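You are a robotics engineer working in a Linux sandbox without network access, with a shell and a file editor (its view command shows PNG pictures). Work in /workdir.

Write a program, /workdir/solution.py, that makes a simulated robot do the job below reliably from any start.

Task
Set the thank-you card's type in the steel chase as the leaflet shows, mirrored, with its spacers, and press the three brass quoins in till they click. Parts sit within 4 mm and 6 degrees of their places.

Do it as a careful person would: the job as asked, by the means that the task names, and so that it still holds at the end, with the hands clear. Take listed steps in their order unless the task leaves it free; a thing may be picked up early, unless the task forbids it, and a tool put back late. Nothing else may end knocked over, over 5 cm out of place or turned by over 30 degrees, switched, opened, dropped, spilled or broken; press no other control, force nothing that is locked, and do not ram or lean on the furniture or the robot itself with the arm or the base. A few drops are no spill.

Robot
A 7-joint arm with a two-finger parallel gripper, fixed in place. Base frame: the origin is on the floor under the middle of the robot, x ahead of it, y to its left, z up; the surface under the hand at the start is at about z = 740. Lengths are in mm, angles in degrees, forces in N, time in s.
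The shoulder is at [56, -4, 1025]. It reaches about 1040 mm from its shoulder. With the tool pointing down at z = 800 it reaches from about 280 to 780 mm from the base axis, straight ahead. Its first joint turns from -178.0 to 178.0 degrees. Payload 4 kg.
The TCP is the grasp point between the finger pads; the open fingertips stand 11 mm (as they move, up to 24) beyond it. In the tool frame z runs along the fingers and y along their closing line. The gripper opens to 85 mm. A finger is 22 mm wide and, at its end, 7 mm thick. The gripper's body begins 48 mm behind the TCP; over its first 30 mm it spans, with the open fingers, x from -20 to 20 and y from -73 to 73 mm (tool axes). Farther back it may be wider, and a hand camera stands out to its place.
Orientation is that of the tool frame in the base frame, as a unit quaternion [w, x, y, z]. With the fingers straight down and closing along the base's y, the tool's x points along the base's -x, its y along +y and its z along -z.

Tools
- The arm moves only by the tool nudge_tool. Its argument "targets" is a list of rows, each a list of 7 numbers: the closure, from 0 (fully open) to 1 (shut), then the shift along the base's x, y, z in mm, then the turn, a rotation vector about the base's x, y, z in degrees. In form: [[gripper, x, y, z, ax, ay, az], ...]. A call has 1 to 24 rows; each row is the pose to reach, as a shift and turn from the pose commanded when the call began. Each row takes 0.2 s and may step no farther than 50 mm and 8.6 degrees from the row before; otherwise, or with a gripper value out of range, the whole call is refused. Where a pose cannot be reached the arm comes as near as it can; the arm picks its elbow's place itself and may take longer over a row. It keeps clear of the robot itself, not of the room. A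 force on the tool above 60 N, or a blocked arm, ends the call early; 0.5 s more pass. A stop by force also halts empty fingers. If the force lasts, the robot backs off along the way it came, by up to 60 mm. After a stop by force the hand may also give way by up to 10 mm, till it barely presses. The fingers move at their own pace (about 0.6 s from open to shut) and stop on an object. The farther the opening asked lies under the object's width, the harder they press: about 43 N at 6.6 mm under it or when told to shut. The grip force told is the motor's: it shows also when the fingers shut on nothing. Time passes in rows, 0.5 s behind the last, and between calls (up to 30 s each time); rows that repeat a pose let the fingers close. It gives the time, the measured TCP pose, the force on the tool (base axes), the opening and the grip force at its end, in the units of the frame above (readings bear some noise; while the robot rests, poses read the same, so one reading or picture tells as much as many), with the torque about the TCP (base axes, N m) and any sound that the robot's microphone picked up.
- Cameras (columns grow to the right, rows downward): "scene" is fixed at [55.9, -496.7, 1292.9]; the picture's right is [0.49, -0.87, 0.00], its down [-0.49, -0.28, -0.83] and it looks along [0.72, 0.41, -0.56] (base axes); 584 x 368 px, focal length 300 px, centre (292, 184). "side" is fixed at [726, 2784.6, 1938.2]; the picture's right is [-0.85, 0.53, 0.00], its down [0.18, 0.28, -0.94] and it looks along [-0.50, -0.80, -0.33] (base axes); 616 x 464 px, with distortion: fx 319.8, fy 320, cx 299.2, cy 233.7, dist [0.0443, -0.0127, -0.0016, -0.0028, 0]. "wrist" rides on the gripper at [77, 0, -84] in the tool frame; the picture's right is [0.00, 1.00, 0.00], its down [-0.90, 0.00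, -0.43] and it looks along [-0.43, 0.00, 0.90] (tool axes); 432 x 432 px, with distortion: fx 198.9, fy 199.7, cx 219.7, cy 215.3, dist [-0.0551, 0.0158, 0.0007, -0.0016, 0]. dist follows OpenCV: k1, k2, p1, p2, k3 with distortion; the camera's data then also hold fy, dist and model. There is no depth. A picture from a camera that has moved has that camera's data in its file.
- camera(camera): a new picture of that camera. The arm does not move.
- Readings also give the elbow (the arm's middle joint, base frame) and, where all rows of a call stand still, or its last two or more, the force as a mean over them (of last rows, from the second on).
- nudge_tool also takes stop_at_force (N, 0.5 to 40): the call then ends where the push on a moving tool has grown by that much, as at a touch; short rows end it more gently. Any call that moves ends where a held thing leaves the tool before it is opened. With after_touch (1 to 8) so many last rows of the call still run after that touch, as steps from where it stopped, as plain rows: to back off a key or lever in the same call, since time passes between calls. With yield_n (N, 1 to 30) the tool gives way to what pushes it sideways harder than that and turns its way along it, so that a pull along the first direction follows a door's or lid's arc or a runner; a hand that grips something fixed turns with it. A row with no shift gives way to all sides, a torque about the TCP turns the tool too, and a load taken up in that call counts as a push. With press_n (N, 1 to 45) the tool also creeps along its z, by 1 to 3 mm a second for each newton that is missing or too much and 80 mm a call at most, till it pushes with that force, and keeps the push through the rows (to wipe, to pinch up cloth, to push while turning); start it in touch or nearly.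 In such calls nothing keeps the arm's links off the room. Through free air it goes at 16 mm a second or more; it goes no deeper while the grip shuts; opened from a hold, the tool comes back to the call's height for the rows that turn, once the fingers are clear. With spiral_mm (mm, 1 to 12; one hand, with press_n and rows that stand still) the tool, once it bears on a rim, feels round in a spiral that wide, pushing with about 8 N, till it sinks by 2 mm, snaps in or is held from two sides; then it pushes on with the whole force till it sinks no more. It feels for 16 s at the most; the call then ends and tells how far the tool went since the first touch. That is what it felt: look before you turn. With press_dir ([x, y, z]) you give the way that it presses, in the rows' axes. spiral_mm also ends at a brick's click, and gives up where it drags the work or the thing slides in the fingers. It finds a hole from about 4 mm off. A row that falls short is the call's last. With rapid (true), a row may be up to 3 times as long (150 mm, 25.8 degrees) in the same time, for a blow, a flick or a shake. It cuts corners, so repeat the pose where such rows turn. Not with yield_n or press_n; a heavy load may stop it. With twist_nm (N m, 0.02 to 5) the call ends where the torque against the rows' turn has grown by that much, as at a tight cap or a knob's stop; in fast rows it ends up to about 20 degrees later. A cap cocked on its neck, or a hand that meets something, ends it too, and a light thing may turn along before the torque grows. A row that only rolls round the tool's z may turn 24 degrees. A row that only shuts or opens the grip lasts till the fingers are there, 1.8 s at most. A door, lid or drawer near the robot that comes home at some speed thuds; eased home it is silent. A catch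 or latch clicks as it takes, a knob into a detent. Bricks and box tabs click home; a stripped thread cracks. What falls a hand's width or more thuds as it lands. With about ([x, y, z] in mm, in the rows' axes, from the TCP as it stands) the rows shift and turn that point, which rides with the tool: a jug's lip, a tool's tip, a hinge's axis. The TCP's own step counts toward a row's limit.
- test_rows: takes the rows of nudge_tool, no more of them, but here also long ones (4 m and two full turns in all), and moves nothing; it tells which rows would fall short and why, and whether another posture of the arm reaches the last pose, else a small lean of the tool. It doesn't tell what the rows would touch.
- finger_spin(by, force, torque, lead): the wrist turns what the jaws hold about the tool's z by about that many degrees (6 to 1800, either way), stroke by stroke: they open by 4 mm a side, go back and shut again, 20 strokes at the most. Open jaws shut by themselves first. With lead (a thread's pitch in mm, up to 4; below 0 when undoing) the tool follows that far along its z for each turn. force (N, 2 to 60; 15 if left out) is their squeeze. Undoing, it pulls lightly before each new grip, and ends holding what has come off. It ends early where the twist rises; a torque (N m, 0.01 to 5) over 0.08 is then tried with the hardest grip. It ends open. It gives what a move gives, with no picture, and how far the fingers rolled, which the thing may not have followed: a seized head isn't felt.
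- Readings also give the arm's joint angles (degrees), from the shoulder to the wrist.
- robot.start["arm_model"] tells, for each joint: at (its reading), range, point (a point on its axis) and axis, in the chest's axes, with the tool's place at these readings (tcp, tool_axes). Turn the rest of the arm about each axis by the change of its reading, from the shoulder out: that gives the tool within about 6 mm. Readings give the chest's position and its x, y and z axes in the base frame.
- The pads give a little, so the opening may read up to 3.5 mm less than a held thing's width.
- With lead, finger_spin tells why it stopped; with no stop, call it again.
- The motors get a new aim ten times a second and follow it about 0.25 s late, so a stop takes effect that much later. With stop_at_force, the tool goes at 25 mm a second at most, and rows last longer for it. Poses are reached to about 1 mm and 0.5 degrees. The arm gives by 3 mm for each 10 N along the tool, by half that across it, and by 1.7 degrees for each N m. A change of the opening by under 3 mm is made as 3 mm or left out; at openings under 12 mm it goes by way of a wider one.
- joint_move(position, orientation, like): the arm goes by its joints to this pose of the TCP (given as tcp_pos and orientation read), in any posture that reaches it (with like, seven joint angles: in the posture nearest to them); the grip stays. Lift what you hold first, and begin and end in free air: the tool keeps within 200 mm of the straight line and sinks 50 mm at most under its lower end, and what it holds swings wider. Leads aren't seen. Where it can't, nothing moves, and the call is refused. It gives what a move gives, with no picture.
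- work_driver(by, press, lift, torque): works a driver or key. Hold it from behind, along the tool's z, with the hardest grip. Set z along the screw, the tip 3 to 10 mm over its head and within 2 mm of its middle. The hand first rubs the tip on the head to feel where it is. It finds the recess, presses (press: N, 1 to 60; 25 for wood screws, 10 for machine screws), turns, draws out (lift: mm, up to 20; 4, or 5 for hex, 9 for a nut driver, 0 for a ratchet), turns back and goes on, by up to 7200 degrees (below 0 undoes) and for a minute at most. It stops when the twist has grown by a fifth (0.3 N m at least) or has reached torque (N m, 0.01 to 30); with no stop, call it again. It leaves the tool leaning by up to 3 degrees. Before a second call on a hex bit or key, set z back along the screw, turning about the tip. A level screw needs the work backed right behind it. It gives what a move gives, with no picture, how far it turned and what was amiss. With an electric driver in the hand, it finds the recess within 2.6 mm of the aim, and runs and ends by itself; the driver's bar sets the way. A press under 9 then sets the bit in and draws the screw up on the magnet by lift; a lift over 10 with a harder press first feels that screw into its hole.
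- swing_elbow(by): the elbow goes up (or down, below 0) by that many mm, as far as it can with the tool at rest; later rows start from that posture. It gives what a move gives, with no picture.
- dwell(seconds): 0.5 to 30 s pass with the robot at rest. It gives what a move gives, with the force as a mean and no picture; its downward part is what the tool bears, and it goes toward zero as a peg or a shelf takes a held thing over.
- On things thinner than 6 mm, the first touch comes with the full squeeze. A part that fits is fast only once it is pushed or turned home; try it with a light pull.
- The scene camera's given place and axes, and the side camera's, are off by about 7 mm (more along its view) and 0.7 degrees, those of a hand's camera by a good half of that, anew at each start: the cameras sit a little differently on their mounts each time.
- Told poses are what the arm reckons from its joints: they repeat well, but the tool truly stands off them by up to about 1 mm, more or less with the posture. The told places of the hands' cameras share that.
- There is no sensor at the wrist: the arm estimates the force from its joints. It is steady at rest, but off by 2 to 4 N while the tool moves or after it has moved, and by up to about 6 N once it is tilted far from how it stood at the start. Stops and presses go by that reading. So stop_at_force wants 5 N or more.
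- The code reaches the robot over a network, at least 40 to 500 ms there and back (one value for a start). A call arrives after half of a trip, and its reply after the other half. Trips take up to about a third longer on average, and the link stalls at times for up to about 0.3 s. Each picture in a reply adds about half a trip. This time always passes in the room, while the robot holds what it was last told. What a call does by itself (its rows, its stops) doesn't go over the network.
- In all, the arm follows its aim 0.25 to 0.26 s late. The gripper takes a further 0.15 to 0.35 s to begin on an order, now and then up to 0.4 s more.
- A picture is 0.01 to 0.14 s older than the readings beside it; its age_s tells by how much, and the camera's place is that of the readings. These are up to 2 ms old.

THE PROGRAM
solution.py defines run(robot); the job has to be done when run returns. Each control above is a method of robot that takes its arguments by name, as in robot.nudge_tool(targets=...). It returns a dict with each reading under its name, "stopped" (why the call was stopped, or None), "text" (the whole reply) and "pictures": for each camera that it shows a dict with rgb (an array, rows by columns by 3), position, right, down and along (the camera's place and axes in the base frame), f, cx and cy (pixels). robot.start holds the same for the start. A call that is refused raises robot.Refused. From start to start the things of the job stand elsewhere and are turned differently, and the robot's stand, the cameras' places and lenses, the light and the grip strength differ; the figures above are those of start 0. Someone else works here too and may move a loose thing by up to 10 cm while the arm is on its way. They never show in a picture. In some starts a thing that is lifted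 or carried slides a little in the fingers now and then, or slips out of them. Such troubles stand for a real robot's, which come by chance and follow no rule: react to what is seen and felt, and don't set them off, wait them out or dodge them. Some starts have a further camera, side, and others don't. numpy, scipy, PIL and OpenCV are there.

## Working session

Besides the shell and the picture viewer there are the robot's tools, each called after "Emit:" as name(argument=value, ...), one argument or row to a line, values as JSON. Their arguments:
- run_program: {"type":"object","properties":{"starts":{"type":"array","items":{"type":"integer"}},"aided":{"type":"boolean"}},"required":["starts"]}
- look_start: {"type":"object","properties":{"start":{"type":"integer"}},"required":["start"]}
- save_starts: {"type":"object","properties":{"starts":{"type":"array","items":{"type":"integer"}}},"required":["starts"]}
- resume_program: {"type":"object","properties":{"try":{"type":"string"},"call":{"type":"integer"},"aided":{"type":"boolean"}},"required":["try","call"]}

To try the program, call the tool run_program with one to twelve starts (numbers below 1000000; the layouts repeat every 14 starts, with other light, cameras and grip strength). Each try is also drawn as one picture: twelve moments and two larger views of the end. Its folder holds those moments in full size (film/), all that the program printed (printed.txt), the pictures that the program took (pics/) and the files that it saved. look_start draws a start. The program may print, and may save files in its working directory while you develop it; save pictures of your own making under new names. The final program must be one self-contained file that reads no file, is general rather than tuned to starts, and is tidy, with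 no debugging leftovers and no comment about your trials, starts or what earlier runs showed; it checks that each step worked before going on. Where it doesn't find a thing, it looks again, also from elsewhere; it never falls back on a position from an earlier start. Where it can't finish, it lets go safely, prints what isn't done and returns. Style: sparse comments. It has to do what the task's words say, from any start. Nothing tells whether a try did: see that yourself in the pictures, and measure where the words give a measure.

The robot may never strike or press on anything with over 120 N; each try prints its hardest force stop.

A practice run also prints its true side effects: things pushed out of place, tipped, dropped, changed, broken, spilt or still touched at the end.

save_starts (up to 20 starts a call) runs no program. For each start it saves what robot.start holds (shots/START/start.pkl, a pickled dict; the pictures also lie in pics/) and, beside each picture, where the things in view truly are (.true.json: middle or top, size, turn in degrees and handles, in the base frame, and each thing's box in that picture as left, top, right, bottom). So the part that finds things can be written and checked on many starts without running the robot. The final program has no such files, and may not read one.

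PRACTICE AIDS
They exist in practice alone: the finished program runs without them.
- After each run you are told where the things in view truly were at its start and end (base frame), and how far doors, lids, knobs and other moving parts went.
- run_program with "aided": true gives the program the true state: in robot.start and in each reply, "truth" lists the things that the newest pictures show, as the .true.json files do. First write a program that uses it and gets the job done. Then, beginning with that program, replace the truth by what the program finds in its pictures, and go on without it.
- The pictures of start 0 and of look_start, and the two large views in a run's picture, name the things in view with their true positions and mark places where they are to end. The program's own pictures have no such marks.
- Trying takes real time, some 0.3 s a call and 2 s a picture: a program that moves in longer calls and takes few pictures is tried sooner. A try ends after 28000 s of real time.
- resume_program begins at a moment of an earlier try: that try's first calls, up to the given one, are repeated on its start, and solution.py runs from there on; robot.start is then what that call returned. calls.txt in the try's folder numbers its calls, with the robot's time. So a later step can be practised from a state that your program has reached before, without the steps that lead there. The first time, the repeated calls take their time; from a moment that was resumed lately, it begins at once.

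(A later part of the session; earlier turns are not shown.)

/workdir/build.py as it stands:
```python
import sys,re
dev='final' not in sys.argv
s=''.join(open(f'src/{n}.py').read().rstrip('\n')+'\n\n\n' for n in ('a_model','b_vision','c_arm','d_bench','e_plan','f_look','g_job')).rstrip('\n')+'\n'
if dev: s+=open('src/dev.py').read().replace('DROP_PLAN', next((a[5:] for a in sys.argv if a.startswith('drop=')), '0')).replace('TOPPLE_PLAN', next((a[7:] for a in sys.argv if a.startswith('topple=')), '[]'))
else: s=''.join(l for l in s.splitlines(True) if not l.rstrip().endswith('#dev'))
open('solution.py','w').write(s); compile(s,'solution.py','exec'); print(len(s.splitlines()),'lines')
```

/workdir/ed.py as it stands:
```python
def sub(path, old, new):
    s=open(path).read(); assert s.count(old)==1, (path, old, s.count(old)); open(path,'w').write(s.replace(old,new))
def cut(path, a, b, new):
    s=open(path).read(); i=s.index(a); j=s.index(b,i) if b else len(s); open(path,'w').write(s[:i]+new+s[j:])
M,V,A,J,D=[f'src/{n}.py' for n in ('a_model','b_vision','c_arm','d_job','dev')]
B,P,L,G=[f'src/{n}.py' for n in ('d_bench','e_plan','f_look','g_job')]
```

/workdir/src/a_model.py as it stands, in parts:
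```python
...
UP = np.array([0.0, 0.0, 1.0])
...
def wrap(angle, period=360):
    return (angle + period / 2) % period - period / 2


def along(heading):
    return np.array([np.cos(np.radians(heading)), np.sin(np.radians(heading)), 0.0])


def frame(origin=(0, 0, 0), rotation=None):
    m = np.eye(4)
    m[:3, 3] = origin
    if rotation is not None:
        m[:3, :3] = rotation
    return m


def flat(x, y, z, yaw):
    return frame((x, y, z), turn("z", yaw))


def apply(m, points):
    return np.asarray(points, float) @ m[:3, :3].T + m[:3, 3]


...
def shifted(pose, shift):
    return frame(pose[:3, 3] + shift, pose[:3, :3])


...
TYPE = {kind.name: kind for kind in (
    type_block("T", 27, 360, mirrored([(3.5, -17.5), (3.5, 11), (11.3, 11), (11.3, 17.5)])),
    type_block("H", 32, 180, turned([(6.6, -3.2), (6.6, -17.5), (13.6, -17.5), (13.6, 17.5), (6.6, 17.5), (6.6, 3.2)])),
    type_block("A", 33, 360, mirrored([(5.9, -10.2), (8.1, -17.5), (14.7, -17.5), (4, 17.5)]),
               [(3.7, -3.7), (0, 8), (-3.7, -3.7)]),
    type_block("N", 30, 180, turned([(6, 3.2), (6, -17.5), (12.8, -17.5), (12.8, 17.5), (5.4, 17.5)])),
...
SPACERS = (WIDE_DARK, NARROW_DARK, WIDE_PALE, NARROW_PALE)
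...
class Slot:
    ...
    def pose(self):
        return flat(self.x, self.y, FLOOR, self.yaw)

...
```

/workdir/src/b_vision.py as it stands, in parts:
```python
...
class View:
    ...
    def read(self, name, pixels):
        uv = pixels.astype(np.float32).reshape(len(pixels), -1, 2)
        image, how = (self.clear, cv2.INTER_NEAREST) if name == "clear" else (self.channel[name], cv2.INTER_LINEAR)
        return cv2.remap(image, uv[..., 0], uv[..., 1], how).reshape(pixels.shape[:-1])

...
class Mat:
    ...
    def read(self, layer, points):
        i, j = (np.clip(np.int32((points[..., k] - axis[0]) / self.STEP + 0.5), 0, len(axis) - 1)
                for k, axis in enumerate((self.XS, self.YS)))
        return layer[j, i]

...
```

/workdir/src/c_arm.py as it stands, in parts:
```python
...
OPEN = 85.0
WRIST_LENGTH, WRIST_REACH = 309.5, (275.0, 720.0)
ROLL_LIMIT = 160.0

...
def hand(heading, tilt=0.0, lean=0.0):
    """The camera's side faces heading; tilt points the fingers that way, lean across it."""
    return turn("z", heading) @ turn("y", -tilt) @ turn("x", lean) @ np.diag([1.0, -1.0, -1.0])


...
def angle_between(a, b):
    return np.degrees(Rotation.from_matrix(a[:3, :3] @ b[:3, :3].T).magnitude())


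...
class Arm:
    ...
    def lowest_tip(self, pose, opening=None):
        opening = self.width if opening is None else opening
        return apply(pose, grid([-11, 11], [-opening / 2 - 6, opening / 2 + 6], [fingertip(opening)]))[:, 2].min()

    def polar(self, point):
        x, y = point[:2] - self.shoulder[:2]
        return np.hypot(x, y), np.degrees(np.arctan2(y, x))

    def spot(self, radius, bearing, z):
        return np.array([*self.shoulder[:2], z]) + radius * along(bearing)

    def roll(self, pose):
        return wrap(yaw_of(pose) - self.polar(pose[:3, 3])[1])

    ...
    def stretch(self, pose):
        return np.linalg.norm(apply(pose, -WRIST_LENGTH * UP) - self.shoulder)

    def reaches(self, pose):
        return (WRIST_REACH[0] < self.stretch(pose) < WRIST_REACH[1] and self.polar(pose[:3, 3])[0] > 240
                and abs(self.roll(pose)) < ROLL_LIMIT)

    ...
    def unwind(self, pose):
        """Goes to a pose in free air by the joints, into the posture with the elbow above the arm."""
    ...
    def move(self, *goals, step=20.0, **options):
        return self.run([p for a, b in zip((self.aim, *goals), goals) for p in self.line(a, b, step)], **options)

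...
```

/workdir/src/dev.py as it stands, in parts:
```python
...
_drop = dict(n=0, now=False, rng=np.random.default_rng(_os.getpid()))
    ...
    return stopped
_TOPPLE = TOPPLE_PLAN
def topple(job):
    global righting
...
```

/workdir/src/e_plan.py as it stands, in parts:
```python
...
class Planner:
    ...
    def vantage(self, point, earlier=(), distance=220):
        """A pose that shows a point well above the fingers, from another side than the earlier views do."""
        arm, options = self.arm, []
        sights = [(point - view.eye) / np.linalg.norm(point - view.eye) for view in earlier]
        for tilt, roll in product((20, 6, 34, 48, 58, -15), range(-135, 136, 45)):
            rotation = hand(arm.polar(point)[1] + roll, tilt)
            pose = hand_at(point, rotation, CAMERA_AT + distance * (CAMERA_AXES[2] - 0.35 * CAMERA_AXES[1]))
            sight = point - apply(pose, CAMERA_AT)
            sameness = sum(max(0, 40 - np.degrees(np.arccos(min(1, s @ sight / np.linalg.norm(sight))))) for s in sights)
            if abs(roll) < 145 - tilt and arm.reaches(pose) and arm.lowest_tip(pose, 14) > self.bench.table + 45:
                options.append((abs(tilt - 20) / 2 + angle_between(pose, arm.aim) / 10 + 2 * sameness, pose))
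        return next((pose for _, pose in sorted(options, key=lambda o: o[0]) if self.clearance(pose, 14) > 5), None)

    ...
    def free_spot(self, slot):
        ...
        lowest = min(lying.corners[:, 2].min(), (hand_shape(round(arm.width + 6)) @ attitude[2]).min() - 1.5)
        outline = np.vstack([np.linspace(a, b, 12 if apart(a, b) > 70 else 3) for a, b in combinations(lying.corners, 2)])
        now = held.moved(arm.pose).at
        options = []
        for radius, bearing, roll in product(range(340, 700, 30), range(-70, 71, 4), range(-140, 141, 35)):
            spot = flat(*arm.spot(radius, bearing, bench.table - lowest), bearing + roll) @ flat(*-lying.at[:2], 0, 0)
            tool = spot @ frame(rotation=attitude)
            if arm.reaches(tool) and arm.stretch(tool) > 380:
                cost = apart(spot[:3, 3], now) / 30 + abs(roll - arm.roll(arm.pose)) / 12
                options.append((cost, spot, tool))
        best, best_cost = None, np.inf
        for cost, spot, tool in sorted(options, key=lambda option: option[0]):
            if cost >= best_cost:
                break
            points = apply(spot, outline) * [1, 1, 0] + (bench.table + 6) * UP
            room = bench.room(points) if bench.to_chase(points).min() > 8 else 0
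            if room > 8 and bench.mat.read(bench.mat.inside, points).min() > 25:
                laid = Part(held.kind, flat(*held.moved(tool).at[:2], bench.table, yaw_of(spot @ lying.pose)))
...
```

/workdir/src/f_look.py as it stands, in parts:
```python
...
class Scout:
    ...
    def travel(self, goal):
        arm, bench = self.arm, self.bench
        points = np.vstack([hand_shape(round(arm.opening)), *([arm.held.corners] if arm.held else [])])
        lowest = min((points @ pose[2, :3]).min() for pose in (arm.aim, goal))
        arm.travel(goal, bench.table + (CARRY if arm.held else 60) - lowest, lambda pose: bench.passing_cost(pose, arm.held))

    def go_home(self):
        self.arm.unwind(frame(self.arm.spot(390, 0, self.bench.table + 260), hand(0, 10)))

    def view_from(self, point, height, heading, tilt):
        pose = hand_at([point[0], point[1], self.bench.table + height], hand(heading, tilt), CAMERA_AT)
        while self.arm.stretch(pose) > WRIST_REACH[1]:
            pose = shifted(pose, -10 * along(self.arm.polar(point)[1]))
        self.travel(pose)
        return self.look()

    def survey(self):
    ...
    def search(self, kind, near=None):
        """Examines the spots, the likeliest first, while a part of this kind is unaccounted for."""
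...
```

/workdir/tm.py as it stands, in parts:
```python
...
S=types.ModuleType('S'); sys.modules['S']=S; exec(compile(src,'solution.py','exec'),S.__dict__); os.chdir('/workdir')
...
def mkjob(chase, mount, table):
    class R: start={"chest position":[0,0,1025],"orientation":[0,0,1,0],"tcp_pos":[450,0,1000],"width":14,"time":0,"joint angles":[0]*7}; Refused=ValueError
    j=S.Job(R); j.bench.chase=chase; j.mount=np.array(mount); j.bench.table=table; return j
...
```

View /workdir/runs/020_start21/film.png

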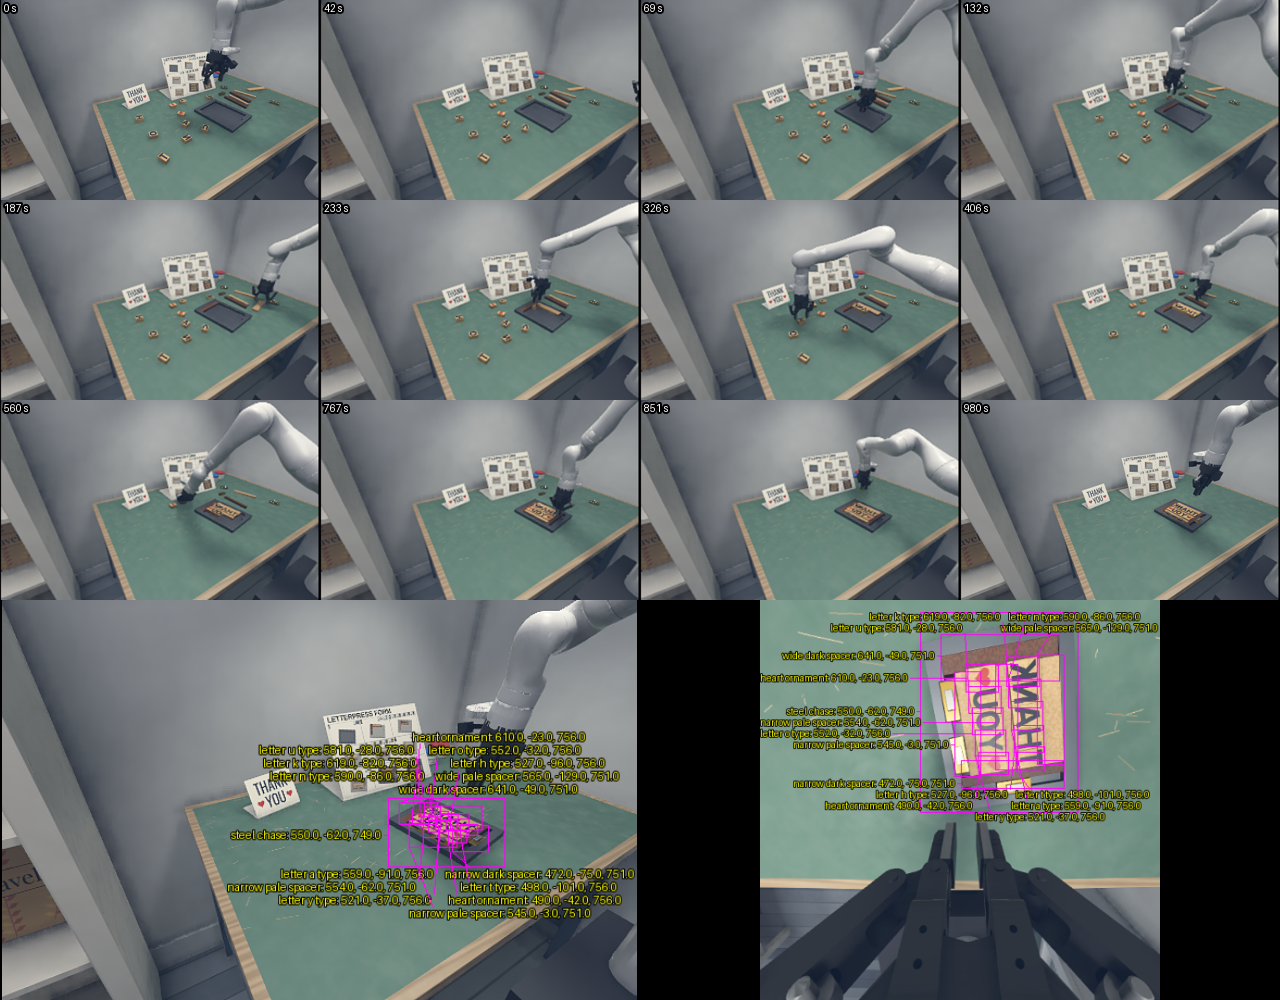

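```bash
cd /workdir; for s in 15 21 22 24; do echo "--- $s"; grep -n -B7 -A3 SETBACK runs/020_start$s/dev.txt | cut -c1-260 | grep -v "\. pic" | head -44; done
```

```text
--- 15
667-   refit quoin [0.53 -0.62] -0.35 1 1 1
668-grasp quoin [540.27 -628.58] 47.36 tilt 0 score 1 exact False cost 33.67 tilt 15 roll 9.91 skew 0 w 56 open 70 room 100
669-   . 702.6 3  [544.3 -632.3 789.2] err [-0 -0.3 -1.4] 0.34 F [-0.4 1 -1.6] w 70 0 j [-53 75 6 22 -10 68 13] 
670-   . 704.7 7 {'stop_at_force': 7} [544.3 -632.3 765.2] err [-0.2 -0.3 -0.2] 0.42 F [-0.6 0.5 -1] w 70 0 j [-53 76 6 24 -10 65 14] 
671-   . 706 1  [544.3 -632.3 765.2] err [-0 0 -0.4] 0.42 F [-0.6 0.5 -1.1] w 49.2 0 j [-53 76 6 24 -10 65 14] mean force: [-0.62, 0.58, -1.08]
672-closed 56 49.2
673:SETBACK 706 the fingers missed the quoin
674-   . 707.6 5  [544.3 -632.3 810.2] err [0.2 0 -0.3] 0.42 F [-1.1 0.3 -2.2] w 49.2 0 j [-53 74 6 21 -9 70 13] 
675-   . 710.2 4  [480.4 -550.2 875.1] err [-0.3 -0.5 -0.9] 0.37 F [-1.7 -0.4 -1.2] w 13.9 0.1 j [-49 47 8 71 -9 43 6] 
--- 21
87-   refit wide pale spacer [-0.04 0.13] -0.05 1 1 1
88-grasp wide pale spacer [655.97 -566.16] 73.57 tilt 0 score 1 exact False cost 46.2 tilt 35 roll -48.11 skew 15 w 34 open 62.75 room 100
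89-   . 146.9 3  [656.1 -562.1 792.4] err [-0.6 -0.8 -0.5] 0.12 F [-0.3 -0.1 -0.2] w 62.7 0 j [-25 78 36 29 -5 58 -61] 
90-   . 149.1 7 {'stop_at_force': 7} [656.1 -562.1 768.4] err [-1 0.1 -1] 0.22 F [0.4 0.5 -0.7] w 62.7 0.1 j [-25 79 36 30 -5 56 -62] 
91-   . 150.6 1  [656.1 -562.1 768.4] err [-0.3 0.4 -0.5] 0.25 F [0.1 0.4 -0.6] w 26.7 0.1 j [-25 79 36 30 -5 56 -62] mean force: [0.09, 0.43, -0.49]
92-closed 34 26.7
93:SETBACK 150.6 the fingers missed the wide pale spacer
94-   . 152.3 5  [656.1 -562.1 813.4] err [0 0.3 -0] 0.25 F [0.3 0 -0.7] w 26.7 0 j [-25 76 36 29 -4 60 -60] 
95-   . 154.6 4  [653.4 -467.5 875.2] err [0.1 -0.7 -0.8] 0.31 F [-0.4 0.1 0.3] w 13.5 0 j [-25 65 28 34 -9 71 -52] 
--
292-   measure H 0 0 [-0.29 0.42 0] -0.03 0.98
293-   . checkpoint ck6 348.2
294-===== T 348.2
295-grasp T [438.41 412.16] -67.22 tilt 0 score 0.97 exact True cost 5 tilt 0 roll 65.34 skew 0 w 42 open 56 room 95.07
296-   . elbow [-42.7 42.2 -50.6 95.9 -143 -59.8 169] [517.3 -97.8 876.4]
297-   . elbow [-38.1 38.9 -41.6 95.9 -150 -56.7 174.9] [517.4 -97.4 875.9]
298-   . 353.5 14  [438.4 412.2 847.5] err [95.4 -188.7 9.9] 38.95 F [0.1 -1 -0.1] w 56.1 0.1 j [-6 89 -113 84 -89 -113 175] out of reach, approached as far as the arm can: row 9 (row 9: joint 7 at its end (1 is at the shoulder); short by 9.0 mm and 2.0 degree
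299:SETBACK 353.5 the arm stopped: it fell short
300-   . 354.4 1  [533.8 223.5 857.4] err [0 -0.1 0.1] 0.16 F [0 -1.1 0] w 56.1 0 j [-6 89 -113 84 -89 -112 175] mean force: [0.08, -1.08, -0.11]
301-unwind [449.9 -0.1 1000.6] [-14.3 7.8 -15.8 108.4 2.7 53.9 -2.6] None
302-grasp T [438.41 412.16] -67.22 tilt 0 score 0.97 exact True cost 5.15 tilt 0 roll 65.34 skew 0 w 42 open 56 room 95.07
--
707-   . 784 3  [466.6 -469.9 791.1] err [-0.2 -0.7 0.8] 0.49 F [-0.5 -0.1 0.4] w 36 0 j [-63 61 -33 63 31 65 48] 
708-   . 785.9 6 {'stop_at_force': 7} [466.6 -469.9 768.6] err [0.2 0.6 0] 0.4 F [0.5 -0.6 1.4] w 36 0 j [-63 62 -32 63 32 62 47] 
709-   . 787.9 1  [466.6 -469.9 768.6] err [0.3 0.3 0.5] 0.39 F [0.6 -0.9 0.9] w 22.1 26.8 j [-63 62 -32 64 32 62 48] mean force: [0.6, -0.77, 1.03]
710-closed 22 22.1
712-gripped [0.15 -0.02] -0.76 1
713-   . 790.3 3  [466.8 -469.8 808.8] err [-0 -0 0.8] 0.22 F [0 -0.5 0.1] w 14.5 0.8 j [-63 59 -33 62 30 66 49] stopped in row 3: the held thing left the tool; the commanded pose is now the measured one
714:SETBACK 790.3 the quoin slipped out
715-   . 792.1 2  [466.8 -469.8 824.4] err [-0.1 -0.2 -0.7] 0 F [-0.1 0.1 -0.5] w 14.5 0.1 j [-63 58 -33 61 30 68 49] 
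716-   . 794 5  [368 -462.9 875.2] err [-0.2 0.3 -0.2] 0.13 F [0.3 -0.3 0.4] w 14.5 0.1 j [-90 44 -41 91 16 42 46] 
--
832-   . 925.9 6 {'stop_at_force': 7} [661.9 -294.3 768.6] err [-0.5 -0 -0.8] 0.48 F [0.7 0.6 -0.1] w 36.3 0 j [-29 65 -8 49 8 66 51] 
833-   . 927.9 1  [661.9 -294.3 768.6] err [-0.4 -0 -0.5] 0.38 F [0.5 0.6 -0.1] w 22.1 26.9 j [-29 65 -8 49 8 66 51] mean force: [0.57, 0.7, -0.08]
834-closed 22 22.1
836-gripped [-0.04 -0.78] -0.25 1
837-   . 930.4 3  [661.9 -294.4 808.4] err [-0.8 -0.5 0.1] 0.05 F [-0.5 1.1 -0.5] w 22.1 26.8 j [-29 63 -8 47 8 71 52] 
838-   . 932.2 24  [403.3 -76.3 808.2] err [141.6 -142.2 0.8] 86.93 F [1 0.7 -0.2] w 11.2 0.1 j [-28 44 -5 87 5 48 35] stopped in row 6: the held thing left the tool; the commanded pose is now the measured one
839:SETBACK 932.2 the quoin slipped out
840-   . 933.4 2  [544.9 -218.5 824.4] err [-0.1 -0.6 0.4] 0 F [0.1 0.5 0.3] w 15.2 0.1 j [-28 43 -5 86 5 50 36] 
841-   . 935.1 4  [452.8 -253.9 875.2] err [0.3 -0.2 0.4] 0.14 F [0 0.5 1.1] w 15.2 0.2 j [-63 31 -25 108 -9 34 70] 
--- 22
48-grasp wide dark spacer [693.51 -333.63] 3.45 tilt 0 score 0.99 exact False cost 22.24 tilt 0 roll 31.22 skew 0 w 25 open 39 room 45.68
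49-   . 95.9 10  [693.5 -333.6 842.1] err [0.1 0.2 -0] 0.29 F [1 -0.2 0.8] w 38.9 0.1 j [-26 72 11 17 -11 90 33] 
51-   refit wide dark spacer [-0.17 -0.56] -0.09 1 1 1
52-grasp wide dark spacer [693.37 -334.2] 3.36 tilt 0 score 1 exact False cost 22.08 tilt 0 roll 31.17 skew 0 w 25 open 39 room 45.37
53-   . 98.6 3  [693.4 -334.2 791.1] err [0.1 0.4 0.7] 0.26 F [0 -0.3 0.5] w 38.9 0 j [-26 74 11 24 -10 83 34] 
54-   . 100.4 6 {'stop_at_force': 7} [693.4 -334.2 767.1] err [0.3 0.1 11.1] 0.27 F [-0.2 1.5 1.7] w 38.9 0.1 j [-26 74 11 25 -10 81 34] stopped in row 6: the force on the tool changed by as much as was asked; the commanded pose now lies on the row's line, as 
55:SETBACK 100.4 the arm stopped: stopped in row 6: the force on the tool changed by as much as was asked; the commanded pose now lies on the row's line, as far along as the tool got
56-   . 102.1 5  [693.7 -334.1 823.1] err [-0.8 0.4 -0.5] 0.16 F [0 1.3 -0.1] w 38.9 0 j [-26 72 10 21 -10 87 33] 
57-   . 104 5  [599.1 -363.4 875.4] err [-0 0.9 0.5] 0.58 F [0.9 1.4 0] w 14 0 j [-44 48 -4 70 -17 54 68] 
--
592-   follow [-0.2 0.02] 0.01 0.98
593-   measure narrow pale spacer 0 0 [-0.47 1.06 0] 0 1
594-   . checkpoint ck14 628.5
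595-===== narrow dark spacer 628.5
596-grasp narrow dark spacer [730.05 -150.88] 41.47 tilt 0 score 0.99 exact True cost 4.91 tilt 0 roll 54.15 skew 0 w 17 open 31 room 28
597-   . 634.1 18  [730 -150.9 844] err [-49.4 26.2 4.4] 23.87 F [1.4 -0.2 0.3] w 31.3 0.1 j [-34 80 -93 56 -97 -98 175] out of reach, approached as far as the arm can: row 15 (row 15: joint 7 at its end (1 is at the shoulder); short by 4.0 mm and 2.0 degrees)
598:SETBACK 634.1 the arm stopped: it fell short
599-   . 635.7 1  [680.6 -124.7 848.4] err [0.5 1.3 0.4] 0 F [0.6 -0.9 0.3] w 31.3 0.1 j [-34 80 -93 56 -97 -98 175] mean force: [1.22, -0.32, 0.31]
600-unwind [450 0.1 1000.7] [-13.6 8 -15.3 108 3 54.4 -2.9] None
601-grasp narrow dark spacer [730.05 -150.88] 41.47 tilt 0 score 0.99 exact True cost 3.42 tilt 0 roll 54.15 skew 0 w 17 open 31 room 28
--
728-grasp quoin [766.35 -406.25] 9.22 tilt 0 score 0.84 exact False cost 30.94 tilt 25 roll 39.12 skew 0 w 22 open 36 room 100
729-   . 762.8 3  [766.3 -406.3 793.7] err [0.2 -0.8 0.3] 0.12 F [1.8 0.3 -1.3] w 36.1 0.1 j [-40 78 -20 22 2 64 47] 
730-   . 764.6 6 {'stop_at_force': 7} [766.3 -406.3 769.7] err [-0.6 -0.4 -0.2] 0.21 F [1.1 1.7 0.1] w 36.1 0.1 j [-40 79 -20 24 2 61 48] 
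731-   . 766.8 1  [766.3 -406.3 769.7] err [-0.5 -0.4 0.2] 0.12 F [0.9 2.1 1.1] w 22.1 28.7 j [-40 79 -20 24 2 61 48] mean force: [1.06, 1.76, -0.01]
732-closed 22 22.1
733-   . 768.2 3  [766.3 -406.3 809.7] err [-0.5 0.2 -1.7] 0.12 F [0.7 0 -1.1] w 22.1 28.1 j [-40 76 -20 22 2 65 47] 
734-   . 770.5 6  [639.5 -335.5 810] err [-0.8 1 -0.9] 0.23 F [0.5 -0.7 1] w 13.1 0 j [-49 53 -21 79 0 32 44] stopped in row 6: the held thing left the tool; the commanded pose is now the measured one
735:SETBACK 770.5 the quoin slipped out
736-   . 771.7 2  [638.7 -334.5 826.9] err [0.6 -0.5 0.6] 0.11 F [-0.1 -1.3 -0.9] w 14.7 0 j [-49 52 -22 78 0 34 43] 
737-   . 772.9 3  [544 -359.7 875.4] err [0 0.2 0.7] 0.31 F [1.1 0.6 0.6] w 14.7 0.1 j [-60 45 -26 81 2 46 56] 
--- 24
134-   refit K [-0.33 0.25] 0.32 1 1 0.98
135-grasp K [418.72 -189.45] 158.91 tilt 0 score 0.98 exact True cost 5.13 tilt 0 roll 6.75 skew 0 w 42 open 56 room 37.61
136-   . 179.8 3  [418.7 -189.5 789.8] err [0.1 -0.2 -0.4] 0.2 F [-0.3 1.5 1.1] w 56.2 0.1 j [-42 38 -20 113 22 34 -14] 
137-   . 181.4 5 {'stop_at_force': 7} [418.7 -189.5 772.8] err [0.8 0.3 2.2] 0.26 F [1.1 3.5 5.5] w 56.2 0.4 j [-41 39 -19 113 23 31 -15] 
138-   . 182.6 1  [418.7 -189.5 772.8] err [2.1 0.6 3.2] 0.46 F [2.7 4 6.3] w 35.1 0.1 j [-40 39 -18 113 24 31 -16] mean force: [1.79, 3.42, 6.44]
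139-closed 42 35.1
140:SETBACK 182.6 the fingers missed the K
141-   . 184.1 5  [418.7 -189.5 817.8] err [-0.2 -0 -0] 0.2 F [0.3 0.7 0.8] w 35.1 0.1 j [-44 34 -22 112 20 38 -12] 
142-   . 186.1 7  [324.5 -218.6 875.5] err [0.2 -0.5 0.4] 0.42 F [-1.1 1.2 1] w 14 0.1 j [-103 31 -63 128 21 29 46] 
--
548-   follow [-0.04 -0.1] -0.01 0.99
549-   measure narrow pale spacer 0 0 [-0.26 1.14 0] 0.02 1
550-   . checkpoint ck14 559.1
551-===== narrow dark spacer 559.1
552-grasp narrow dark spacer [627.29 -337.39] 11.48 tilt 0 score 0.99 exact True cost 3.75 tilt 0 roll 42.22 skew 0 w 17 open 31 room 15.95
553-   . 563.4 14  [627.3 -337.4 844.1] err [-3.4 26.8 3.5] 12.97 F [-0.6 0.7 1.1] w 31.6 0.1 j [-50 81 -96 52 -93 -100 176] out of reach, approached as far as the arm can: row 13 (row 13: joint 7 at its end (1 is at the shoulder); short by 12.0 mm and 6.0 deg
554:SETBACK 563.4 the arm stopped: it fell short
555-   . 564.2 1  [623.9 -310.6 847.6] err [0.1 0.2 0.4] 0.11 F [-0.6 0.7 1.2] w 31.6 0.1 j [-50 81 -96 52 -93 -100 176] mean force: [-0.56, 0.7, 1.18]
556-unwind [450.5 0.7 1001] [-16.1 8.2 -18.2 108 3.6 54.3 -3.3] None
557-grasp narrow dark spacer [627.29 -337.39] 11.48 tilt 0 score 0.99 exact True cost 2.36 tilt 0 roll 42.22 skew 0 w 17 open 31 room 15.95
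```

```bash
cd /workdir && cat > flip.py <<'E'
import sys,re,glob
for r in sys.argv[1:]:
    prev=None;L=open(r+'/dev.txt').read().split('\n'); hist=[]
    mx3=0;mn6=999
    for i,l in enumerate(L):
        m=re.search(r' j \[([^\]]*)\]',l)
        if not m: continue
        j=[float(x) for x in m.group(1).split()]
        mx3=max(mx3,abs(j[2]));mn6=min(mn6,j[5])
        if prev is not None and j[5]<0<=prev[5]:
            print(r); print('\n'.join(x[:200] for x in L[i-6:i+3] if '. pic' not in x))
        prev=j
    print('==',r,'max j3',mx3,'min j6',mn6,'elbow swings',sum('. elbow' in l for l in L)//2)
E
python3 flip.py runs/020_*
```

```text
== runs/020_start15 max j3 55.0 min j6 3.0 elbow swings 4
== runs/020_start18 max j3 60.0 min j6 5.0 elbow swings 7
runs/020_start21
grasp wide pale spacer [750.62 -540.11] 73.51 tilt 0 score 1 exact False cost 59.57 tilt 43 roll -38.77 skew 30 w 34 open 76.5 room 99.08
   . 160.6 3  [748.9 -532.8 791.6] err [-0.3 0.7 -0.1] 0.33 F [0 0.7 1] w 76.6 0.1 j [-21 81 36 26 -1 49 -58] 
   . 163.4 7 {'stop_at_force': 7} [748.9 -532.8 767.6] err [0 0.7 0.2] 0.27 F [-0.3 -0.1 1.7] w 76.6 0 j [-21 83 37 25 -1 48 -59] 
   . 165.6 1  [748.9 -532.8 767.6] err [0.7 0.5 2.9] 0.39 F [-1.2 1.7 4] w 34.3 27.1 j [-20 83 37 25 -0 48 -59] mean force: [-0.67, 1.22, 3.24]
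closed 34 34.3
   . 167.2 3  [748.9 -532.8 807.6] err [-0.8 -0.1 0.4] 0.39 F [-0.5 0.9 -0.6] w 34.3 27.5 j [-20 80 36 26 -0 50 -57] 
   . 171.3 15  [491.9 -331 811] err [-0.2 0.8 -0.4] 0.2 F [0.1 -0.4 0.3] w 34.3 27 j [13 52 48 119 2 -5 -62] 
   . 172.4 2  [491.9 -331 785] err [0 0.6 -0.2] 0.2 F [0 0.8 -0.5] w 34.3 26.8 j [12 56 47 119 0 -8 -63] 
   . 173.9 4 {'stop_at_force': 6} [491.9 -331 769.5] err [-0.1 0.1 0.8] 0.13 F [-0.1 0.1 2.4] w 34.3 27.2 j [12 58 46 119 -1 -9 -63] 
== runs/020_start21 max j3 113.0 min j6 -113.0 elbow swings 16
runs/020_start22
   . 447.8 3  [785.4 60.3 792] err [-0.5 0.1 -1.1] 0.1 F [0.5 0.8 0.1] w 55.9 0 j [14 54 13 84 -25 9 12] 
   . 449.7 6 {'stop_at_force': 7} [785.4 60.3 768] err [-0.7 0.7 -0] 0.16 F [-0.6 0.4 0.3] w 55.9 0.1 j [13 56 11 84 -25 6 12] 
   . 451.6 1  [785.4 60.3 768] err [-0.3 0.4 -0.1] 0.16 F [0.3 1 1.1] w 42.1 27.9 j [13 56 11 84 -25 6 12] mean force: [0.26, 1.1, 1.14]
closed 42 42.1
   . 452.8 3  [785.4 60.3 808] err [-0.6 0.1 0.3] 0.11 F [-0.1 0.3 -0.5] w 42.1 28.2 j [15 52 14 84 -24 11 11] 
   . 455.1 3  [722.2 69.9 807.9] err [-1.4 0.5 -1.4] 0.25 F [-1 0.4 -0.9] w 42.1 27.7 j [6 46 0 98 -20 1 20] 
   . 456.9 2  [722.2 69.9 781.9] err [0.7 0.8 0.6] 0.19 F [0.4 0.3 -1.5] w 42.1 28 j [5 49 -2 98 -19 -2 20] 
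   . 458.3 4 {'stop_at_force': 6} [722.2 69.9 766.4] err [-0.1 0.3 1.6] 0.21 F [0.8 0.1 0.9] w 42.1 28.2 j [4 51 -3 98 -18 -4 20] 
laid [726.11 70.25 751.74] 0.05
runs/020_start22
   . 567.8 6 {'stop_at_force': 7} [764 -504 767.4] err [-0.5 0.6 0.3] 0.19 F [0.8 0.4 2.2] w 30.8 0.1 j [-11 84 50 35 -6 40 -65] 
   . 569 1  [764 -504 767.4] err [-0.5 0.6 0.1] 0.3 F [0.7 0.3 2.2] w 16.8 27.4 j [-11 84 50 35 -6 40 -65] mean force: [0.79, 0.29, 2.26]
closed 17 16.8
   . 570.4 3  [764 -504 807.4] err [-0.6 0.5 0.1] 0.19 F [0.6 2.1 1.1] w 16.8 28 j [-11 80 49 36 -5 41 -63] 
   . 573.7 11  [548 -407.7 808] err [-0.1 1 0.2] 0.34 F [1.2 -0.3 1.3] w 16.8 27.9 j [10 63 52 103 -5 2 -62] 
   . 574.8 2  [548 -407.7 782] err [-0.5 0.6 -0.5] 0.13 F [0 0.9 1.4] w 16.8 27.8 j [9 66 51 103 -6 -0 -63] 
   . 576.2 4 {'stop_at_force': 6} [548 -407.7 766.5] err [-0.7 0.4 0.3] 0.29 F [0.2 0.9 2.3] w 16.8 27.5 j [9 68 51 103 -7 -2 -64] 
laid [556.9 -448.05 747.27] 0.29
   . 577.4 1  [548 -407.7 766.5] err [-0.7 0.5 0.2] 0.34 F [0.3 1 2.6] w 22.8 0.1 j [9 68 51 103 -8 -2 -64] mean force: [0.38, 0.98, 2.57]
runs/020_start22
laid [556.9 -448.05 747.27] 0.29
   . 577.4 1  [548 -407.7 766.5] err [-0.7 0.5 0.2] 0.34 F [0.3 1 2.6] w 22.8 0.1 j [9 68 51 103 -8 -2 -64] mean force: [0.38, 0.98, 2.57]
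   . 578.9 4  [542.5 -383.8 787.1] err [-0.6 0.9 0.5] 0.2 F [1.5 1.2 1.5] w 22.8 0.1 j [13 66 53 106 -8 -0 -63] 
grasp narrow pale spacer [556.9 -448.05] 102.78 tilt 0 score 0.8 exact True cost 5.05 tilt 0 roll -35.19 skew 0 w 17 open 31 room 100
   . elbow [13 65.6 52.7 106 -7.7 -0.4 -63.3] [541.9 -382.9 787.6]
   . elbow [-8 54.1 17.5 105.1 -81.5 -29.2 25.2] [541.4 -383.5 787.8]
   . 586.5 8  [556.9 -448.1 844] err [-0.2 1.2 0.2] 0.23 F [0.6 1 -0.7] w 30.8 0.1 j [-54 65 -41 44 -143 -80 130] 
   refit narrow pale spacer [-0.13 0.78] -0.26 1 1 1
== runs/020_start22 max j3 93.0 min j6 -98.0 elbow swings 5
== runs/020_start23 max j3 70.0 min j6 -0.0 elbow swings 5
runs/020_start24
   . 500.4 3  [792.1 -508.1 792.7] err [0.6 0.8 -0] 0.17 F [-0.1 -0.5 -0.4] w 44.1 0 j [-18 81 43 27 -15 43 -43] 
   . 502.4 7 {'stop_at_force': 7} [792.1 -508.1 768.7] err [0.3 0.1 0.2] 0.06 F [0.8 -0.7 0.3] w 44.1 0.1 j [-18 83 43 27 -15 41 -44] 
   . 503.7 1  [792.1 -508.1 768.7] err [0.4 0.1 0.5] 0.18 F [0.9 -1.2 1.2] w 17.2 20.8 j [-18 83 43 27 -15 41 -44] mean force: [0.74, -0.96, 0.64]
closed 17 17.2
   . 504.9 3  [792.1 -508.1 808.7] err [0.1 0.8 -0.3] 0.14 F [-0.1 -0.5 0.8] w 17.2 20.2 j [-18 80 42 28 -15 44 -42] 
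   . 508.6 14  [511.8 -400.2 809.4] err [0.3 0.4 0.2] 0.21 F [0.6 -0.4 0.7] w 17.2 21 j [3 54 46 108 -16 2 -42] 
   . 509.5 2  [511.8 -400.2 783.4] err [-0.1 0.9 -0.3] 0.27 F [0 -0.5 0.5] w 17.2 21 j [2 58 44 108 -17 -1 -43] 
   . 510.9 4 {'stop_at_force': 6} [511.8 -400.2 767.9] err [0.6 0 1.2] 0.17 F [0.1 -2.2 1.5] w 16.8 20.1 j [2 59 43 107 -17 -2 -44] 
laid [513.89 -408.17 748.12] 0.11
== runs/020_start24 max j3 96.0 min j6 -100.0 elbow swings 5
== runs/020_start25 max j3 50.0 min j6 15.0 elbow swings 7
runs/020_start26
   . 681.4 3  [812.5 -416.4 792.9] err [0.1 0.3 -0.7] 0.23 F [1.9 -0.6 0.7] w 35.9 0.1 j [-33 70 -7 43 -0 33 12] 
   . 683.5 7 {'stop_at_force': 7} [812.5 -416.4 768.9] err [0.2 -0.2 -0.9] 0.16 F [-0.4 -0.4 0.6] w 35.9 0.1 j [-33 72 -7 43 -0 31 12] 
   . 684.8 1  [812.5 -416.4 768.9] err [0.2 -0.2 -0.4] 0.14 F [-0.2 -0.6 0.8] w 21.8 28.2 j [-33 72 -7 43 -0 30 12] mean force: [-0.46, -0.49, 0.76]
closed 22 21.8
   . 686.1 3  [812.5 -416.4 808.9] err [-0.3 0.2 -1] 0.16 F [0.4 -1.8 -2.5] w 21.8 28.2 j [-33 69 -7 43 -0 34 12] 
   . 689 8  [636.4 -332.9 808.5] err [0.4 -0.2 -0.1] 0.25 F [0 -2.4 -0.6] w 21.8 28.1 j [-30 46 -0 98 -3 1 3] 
   . 690.1 2  [636.4 -332.9 782.5] err [0 -0.3 -0.6] 0.25 F [1.4 -0.9 0] w 21.8 28.8 j [-31 49 -1 98 -3 -2 3] 
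   . 691.6 4 {'stop_at_force': 6} [636.4 -332.9 767] err [0.2 -0.3 1.5] 0.25 F [0.1 -0.7 1.9] w 21.8 28.3 j [-31 51 -1 98 -3 -4 3] 
laid [640.4 -335.24 747.73] 0.12
== runs/020_start26 max j3 60.0 min j6 -4.0 elbow swings 7
runs/020_start27
   . 110.8 3  [823.7 -405.8 792.3] err [-0.8 -0 -0.4] 0.25 F [2.1 0.7 -1.3] w 38.8 0.1 j [-8 83 52 27 -18 51 -55] 
   . 112.9 6 {'stop_at_force': 7} [823.7 -405.8 768.3] err [-1.2 0.2 -0.5] 0.25 F [0.9 1.4 -0.3] w 38.8 0 j [-8 85 52 27 -18 49 -56] 
   . 114.3 1  [823.7 -405.8 768.3] err [-1 0.2 -0] 0.25 F [1 1 0.1] w 24.8 16.3 j [-8 85 52 27 -18 49 -56] mean force: [0.84, 1.22, -0.06]
closed 25 24.8
   . 115.8 3  [823.7 -405.8 808.3] err [-0.7 -1 -0.8] 0.25 F [0.9 -0.5 -0.8] w 24.8 16.6 j [-8 81 52 27 -18 52 -54] 
   . 120.9 19  [416.7 -455 808.4] err [-0.8 0.4 0] 0.28 F [0.8 -1.1 -0.7] w 24.8 15.9 j [-4 54 48 112 -21 1 -39] 
   . 122.1 2  [416.7 -455 782.4] err [-0.4 0 -1] 0.37 F [0.8 -0.3 -0.4] w 24.8 16.6 j [-5 57 45 111 -22 -2 -40] 
   . 123.8 4 {'stop_at_force': 6} [416.7 -455 766.9] err [0.1 -0.3 1.4] 0.34 F [0.9 -0.4 4.1] w 24.8 15.7 j [-6 59 44 111 -23 -4 -41] 
laid [418.55 -493.89 748.39] 0.38
== runs/020_start27 max j3 60.0 min j6 -70.0 elbow swings 9
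== runs/020_start42 max j3 51.0 min j6 7.0 elbow swings 4
```

```bash
cd /workdir && python3 - <<'E'
from ed import *
sub(A,'WRIST_LENGTH, WRIST_REACH = 309.5, (275.0, 720.0)\n','UPPER_ARM, FOREARM, WRIST_LENGTH = 420.8, 314.4, 309.5\nWRIST_REACH = (275.0, 720.0)\n')
sub(A,'''    def reaches(self, pose):
''','''    def bend(self, pose):
        """How far the hand points below the forearm's line, with the elbow up. On passing 0 the wrist may flip."""
        wrist = apply(pose, -WRIST_LENGTH * UP)
        radius, bearing = self.polar(wrist)
        span = self.stretch(pose)
        droop = np.arccos(np.clip((span ** 2 + FOREARM ** 2 - UPPER_ARM ** 2) / (2 * span * FOREARM), -1, 1))
        forearm = np.arctan2(wrist[2] - self.shoulder[2], radius) - droop
        return wrap(np.degrees(forearm - np.arctan2(pose[2, 2], pose[:3, 2] @ along(bearing))))

    @property
    def flipped(self):
        return self.state["joint angles"][5] < 4 or abs(self.state["joint angles"][4]) > 110

    def reaches(self, pose):
''')
sub(L,'''        arm, bench = self.arm, self.bench
        points = np.vstack([hand_shape''','''        arm, bench = self.arm, self.bench
        if arm.flipped and not arm.held:
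            self.go_home()
        points = np.vstack([hand_shape''')
sub(L,'''        self.arm.unwind(frame(self.arm.spot(390, 0, self.bench.table + 260), hand(0, 10)))
''','''        arm, table = self.arm, self.bench.table
        if (rise := table + 110 - arm.lowest_tip(arm.aim)) > 0:
            arm.move(shifted(arm.aim, rise * UP))
        arm.unwind(frame(arm.spot(390, 0, table + 260), hand(0, 10)))
''')
sub(P,'''abs(roll - arm.roll(arm.pose)) / 12
''','''abs(roll - arm.roll(arm.pose)) / 12 + np.clip(14 - arm.bend(tool), 0, 20)
''')
sub(P,'''                options.append((abs(tilt - 20) / 2 + angle_between(pose, arm.aim) / 10 + 2 * sameness, pose))
''','''                cost = abs(tilt - 20) / 2 + angle_between(pose, arm.aim) / 10 + 2 * sameness + 40 * (arm.bend(pose) < 10)
                options.append((cost, pose))
''')
E
python3 build.py; cat tm.py | head -40; sed -n 1,30p tp.py
```

```text
1967 lines
import glob, sys, numpy as np, geo, types, os
os.makedirs('/tmp/t',exist_ok=True); src=open('solution.py').read(); os.chdir('/tmp/t')
S=types.ModuleType('S'); sys.modules['S']=S; exec(compile(src,'solution.py','exec'),S.__dict__); os.chdir('/workdir')
S.log=lambda *a: print(*map(S._f,a))
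def mkjob(chase, mount, table):
    class R: start={"chest position":[0,0,1025],"orientation":[0,0,1,0],"tcp_pos":[450,0,1000],"width":14,"time":0,"joint angles":[0]*7}; Refused=ValueError
    j=S.Job(R); j.bench.chase=chase; j.mount=np.array(mount); j.bench.table=table; return j
if __name__=="__main__":
    j=mkjob(S.flat(445.92,35.05,740.44,-40.49),[2.73,4.05,-2.21,-0.13,-0.4,-0.54],740.44)
    fs=sorted(glob.glob('runs/016_start14/pics/*wrist.png'))+sorted(glob.glob('runs/018_start14/pics/*wrist.png'))
    k=0
    for f in fs:
        c=geo.load(f)
        if abs(c['position'][2]-950)<2.5 and abs(c['along'][2]+0.903)<0.01 and np.hypot(*(c['position'][:2]-[446,35]))<190:
            slot=S.FORM[min(k,17)]; k+=1
            v=S.View(c,30,j.mount); print(f)
            j.measure(v,slot,S.Part(slot.kind,j.bench.chase@slot.pose))
    S.log=lambda *a: None
    for s in S.FORM: j.bench.placed[s]=S.Part(s.kind,j.bench.chase@s.pose)
    v=S.View(geo.load(fs[-1]),30,j.mount)
    print([(s.kind.name, j.sits(v,s)) for s in S.FORM])
from tm import *
import time, pickle
S.log=lambda *a: None
j=mkjob(S.flat(445.92,35.05,740.44,-40.49),[2.73,4.05,-2.21,-0.13,-0.4,-0.54],740.44)
fs=sorted(glob.glob('runs/016_start14/pics/*wrist.png'))[:12]
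t=time.time(); j.surveys=1; j.take_stock_of([S.View(geo.load(f),14,j.mount) for f in fs]); print(time.time()-t, len(j.bench.loose), len(j.bench.spots))
j.arm.aim=j.arm.pose=S.frame([450,0,900],S.hand(0))
for p in list(j.bench.loose):
    slot=next(s for s in S.FORM if s.kind is p.kind)
    t=time.time(); g=j.plan.best_grasp(p,slot); t1=time.time()-t
    msg=''
    if g and not g.exact:
        j.arm.pose=j.arm.aim=g.pose; j.arm.held=g.closed.moved(S.inverse(g.pose)); j.bench.replace(p,None); j.arm.state['width']=g.width
        t=time.time(); tool=j.plan.free_spot(slot); msg=f"lay {np.round(tool[:3,3])} {time.time()-t:.1f}s tilt {j.arm.held.moved(tool).tilt:.1f} z {j.arm.held.moved(tool).corners[:,2].min():.1f}"
        j.arm.held=None; j.bench.replace(None,p)
    print(p.kind.name, np.round(p.at), g and (g.exact, round(g.cost), g.width, g.opening), f"{t1:.2f}s", msg)
rows=[]
j.arm.run=lambda poses,**o: rows.append(poses) or setattr(j.arm,'pose',poses[-1])
t=time.time(); j.travel(S.frame([400,-400,800],S.hand(-40))); print(time.time()-t, len(rows[0]), np.round([p[:3,3] for p in rows[0]][::3]).tolist())
```

```bash
cd /workdir && python3 - <<'E'
from ed import *
cut(L,'    def go_home(self):','    def view_from(','''    def go_home(self):
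        """Draws the hand up and in, and there brings the arm into a plain posture."""
        arm, table = self.arm, self.bench.table
        radius, bearing = arm.polar(arm.aim[:3, 3])
        raised = shifted(arm.aim, max(0, table + 90 - arm.lowest_tip(arm.aim)) * UP)
        arm.move(raised, frame(arm.spot(min(radius, 520), bearing, table + 260), arm.aim[:3, :3]), step=30)
        bearing = np.clip(bearing, -40, 40)
        arm.unwind(frame(arm.spot(420, bearing, table + 260), hand(bearing, 10)))

''')
E
sed -n '/def go_home/,/def survey/p' src/f_look.py; python3 build.py && python3 - <<'E'
from tm import *
j=mkjob(S.flat(445.92,35.05,740.44,-40.49),[2.73,4.05,-2.21,-0.13,-0.4,-0.54],740.44)
a=j.arm
for p,t,r in (((491.9,-331,769.5),43,-38),((748.9,-532.8,767.6),43,-38.8),((636.4,-332.9,767),35,0),((438,412,847),0,65)):
    b=a.polar(np.array(p))[1]; print(a.bend(S.frame(p,S.hand(b+r,t))))
E
python3 tp.py | tail -22 | cut -c1-200
```

```text
    def go_home(self):
        """Draws the hand up and in, and there brings the arm into a plain posture."""
        arm, table = self.arm, self.bench.table
        radius, bearing = arm.polar(arm.aim[:3, 3])
        raised = shifted(arm.aim, max(0, table + 90 - arm.lowest_tip(arm.aim)) * UP)
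        arm.move(raised, frame(arm.spot(min(radius, 520), bearing, table + 260), arm.aim[:3, :3]), step=30)
        bearing = np.clip(bearing, -40, 40)
        arm.unwind(frame(arm.spot(420, bearing, table + 260), hand(bearing, 10)))

    def view_from(self, point, height, heading, tilt):
        pose = hand_at([point[0], point[1], self.bench.table + height], hand(heading, tilt), CAMERA_AT)
        while self.arm.stretch(pose) > WRIST_REACH[1]:
            pose = shifted(pose, -10 * along(self.arm.polar(point)[1]))
        self.travel(pose)
        return self.look()

    def survey(self):
1970 lines
-12.049817256833137
42.4561490179874
-4.0973974348748925
57.41181724538947
26.872698307037354 18 9
narrow dark spacer [ 591. -192.  748.] (True, 3, 17.0, 31.0) 0.00s 
heart [471. 317. 751.] (True, 7, 42.0, 56.0) 0.00s 
N [620. 374. 751.] (True, 3, 42.0, 56.0) 0.00s 
T [560. 488. 751.] (True, 5, 42.0, 56.0) 0.00s 
heart [732. 279. 751.] (False, 27, np.float64(29.0), np.float64(43.00000000000006)) 0.01s lay [656. 146. 769.] 0.5s tilt 0.0 z 740.4
U [785. 378. 751.] (False, 30, np.float64(42.0), np.float64(56.000000000000114)) 0.01s lay [541. 376. 768.] 0.8s tilt 0.0 z 740.4
Y [659. -96. 751.] (True, 8, 42.0, 56.0) 0.00s 
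A [696.  74. 751.] (True, 4, 42.0, 56.0) 0.00s 
K [762.  79. 751.] (False, 29, np.float64(28.0), np.float64(42.0)) 0.03s lay [652. 148. 769.] 0.4s tilt 0.0 z 740.4
O [750. 171. 751.] (False, 25, np.float64(42.0), np.float64(56.0)) 0.02s lay [710. 162. 766.] 0.3s tilt 0.0 z 740.4
H [624. 245. 751.] (True, 2, 42.0, 56.0) 0.00s 
quoin [ 782. -365.  748.] (False, 39, np.float64(56.0), np.float64(70.00000000000006)) 0.01s lay [ 463. -419.  766.] 0.5s tilt 0.0 z 740.4
quoin [ 876. -251.  748.] (False, 35, np.float64(22.0), np.float64(36.00000000000006)) 0.01s lay [605. -62. 769.] 0.5s tilt 0.0 z 740.4
quoin [ 694. -453.  748.] (False, 26, np.float64(22.0), np.float64(35.999999999999986)) 0.01s lay [ 517. -411.  769.] 0.3s tilt 0.0 z 740.4
wide pale spacer [ 547. -511.  748.] (True, 3, 34.0, 48.0) 0.00s 
narrow pale spacer [ 553. -357.  748.] (True, 3, 17.0, 31.0) 0.00s 
narrow pale spacer [ 608. -273.  748.] (True, 3, 17.0, 31.0) 0.00s 
wide dark spacer [ 749. -140.  748.] (False, 30, np.float64(25.0), np.float64(39.000000000000114)) 0.04s lay [719. -41. 767.] 0.4s tilt 0.0 z 740.4Traceback (most recent call last):
  File "/workdir/tp.py", line 19, in <module>
    t=time.time(); j.travel(S.frame([400,-400,800],S.hand(-40))); print(time.time()-t, len(rows[0]), np.round([p[:3,3] for p in rows[0]][::3]).tolist())
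                   ~~~~~~~~^^^^^^^^^^^^^^^^^^^^^^^^^^^^^^^^^^^^^
  File "solution.py", line 1352, in travel
    self.go_home()
    ~~~~~~~~~~~~^^
  File "solution.py", line 1364, in go_home
    arm.unwind(frame(arm.spot(420, bearing, table + 260), hand(bearing, 10)))
    ~~~~~~~~~~^^^^^^^^^^^^^^^^^^^^^^^^^^^^^^^^^^^^^^^^^^^^^^^^^^^^^^^^^^^^^^^
  File "solution.py", line 953, in unwind
    self.note(self.robot.joint_move(position=pose[:3, 3].tolist(), orientation=[w, x, y, z],
              ^^^^^^^^^^^^^^^^^^^^^
AttributeError: type object 'R' has no attribute 'joint_move'
```

```bash
cd /workdir && sed -i 's/"joint angles":\[0\]\*7/"joint angles":[0,20,0,90,0,70,0]/' tm.py && python3 - <<'E'
from ed import *
sub(D,'_TOPPLE = TOPPLE_PLAN\n','''def _random_topples(n):
    r = _drop["rng"]
    sides = [(1,0,0),(-1,0,0),(0,1,0),(0,-1,0)]
    plans = [(str(r.choice(list(TYPE))), [sides[r.integers(4)]] + [(0,0,-1)] * int(r.random() < 0.3)),
             (SPACERS[r.integers(4)].name, [sides[2 + r.integers(2)]]),
             ("quoin", [sides[2 + r.integers(2)]] + [(0,0,-1)] * int(r.random() < 0.2))]
    return [plans[i] for i in r.permutation(3)[:n]]
_TOPPLE = TOPPLE_PLAN
''')
E
python3 build.py "topple=_random_topples(3)"
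```

```text
1977 lines
```

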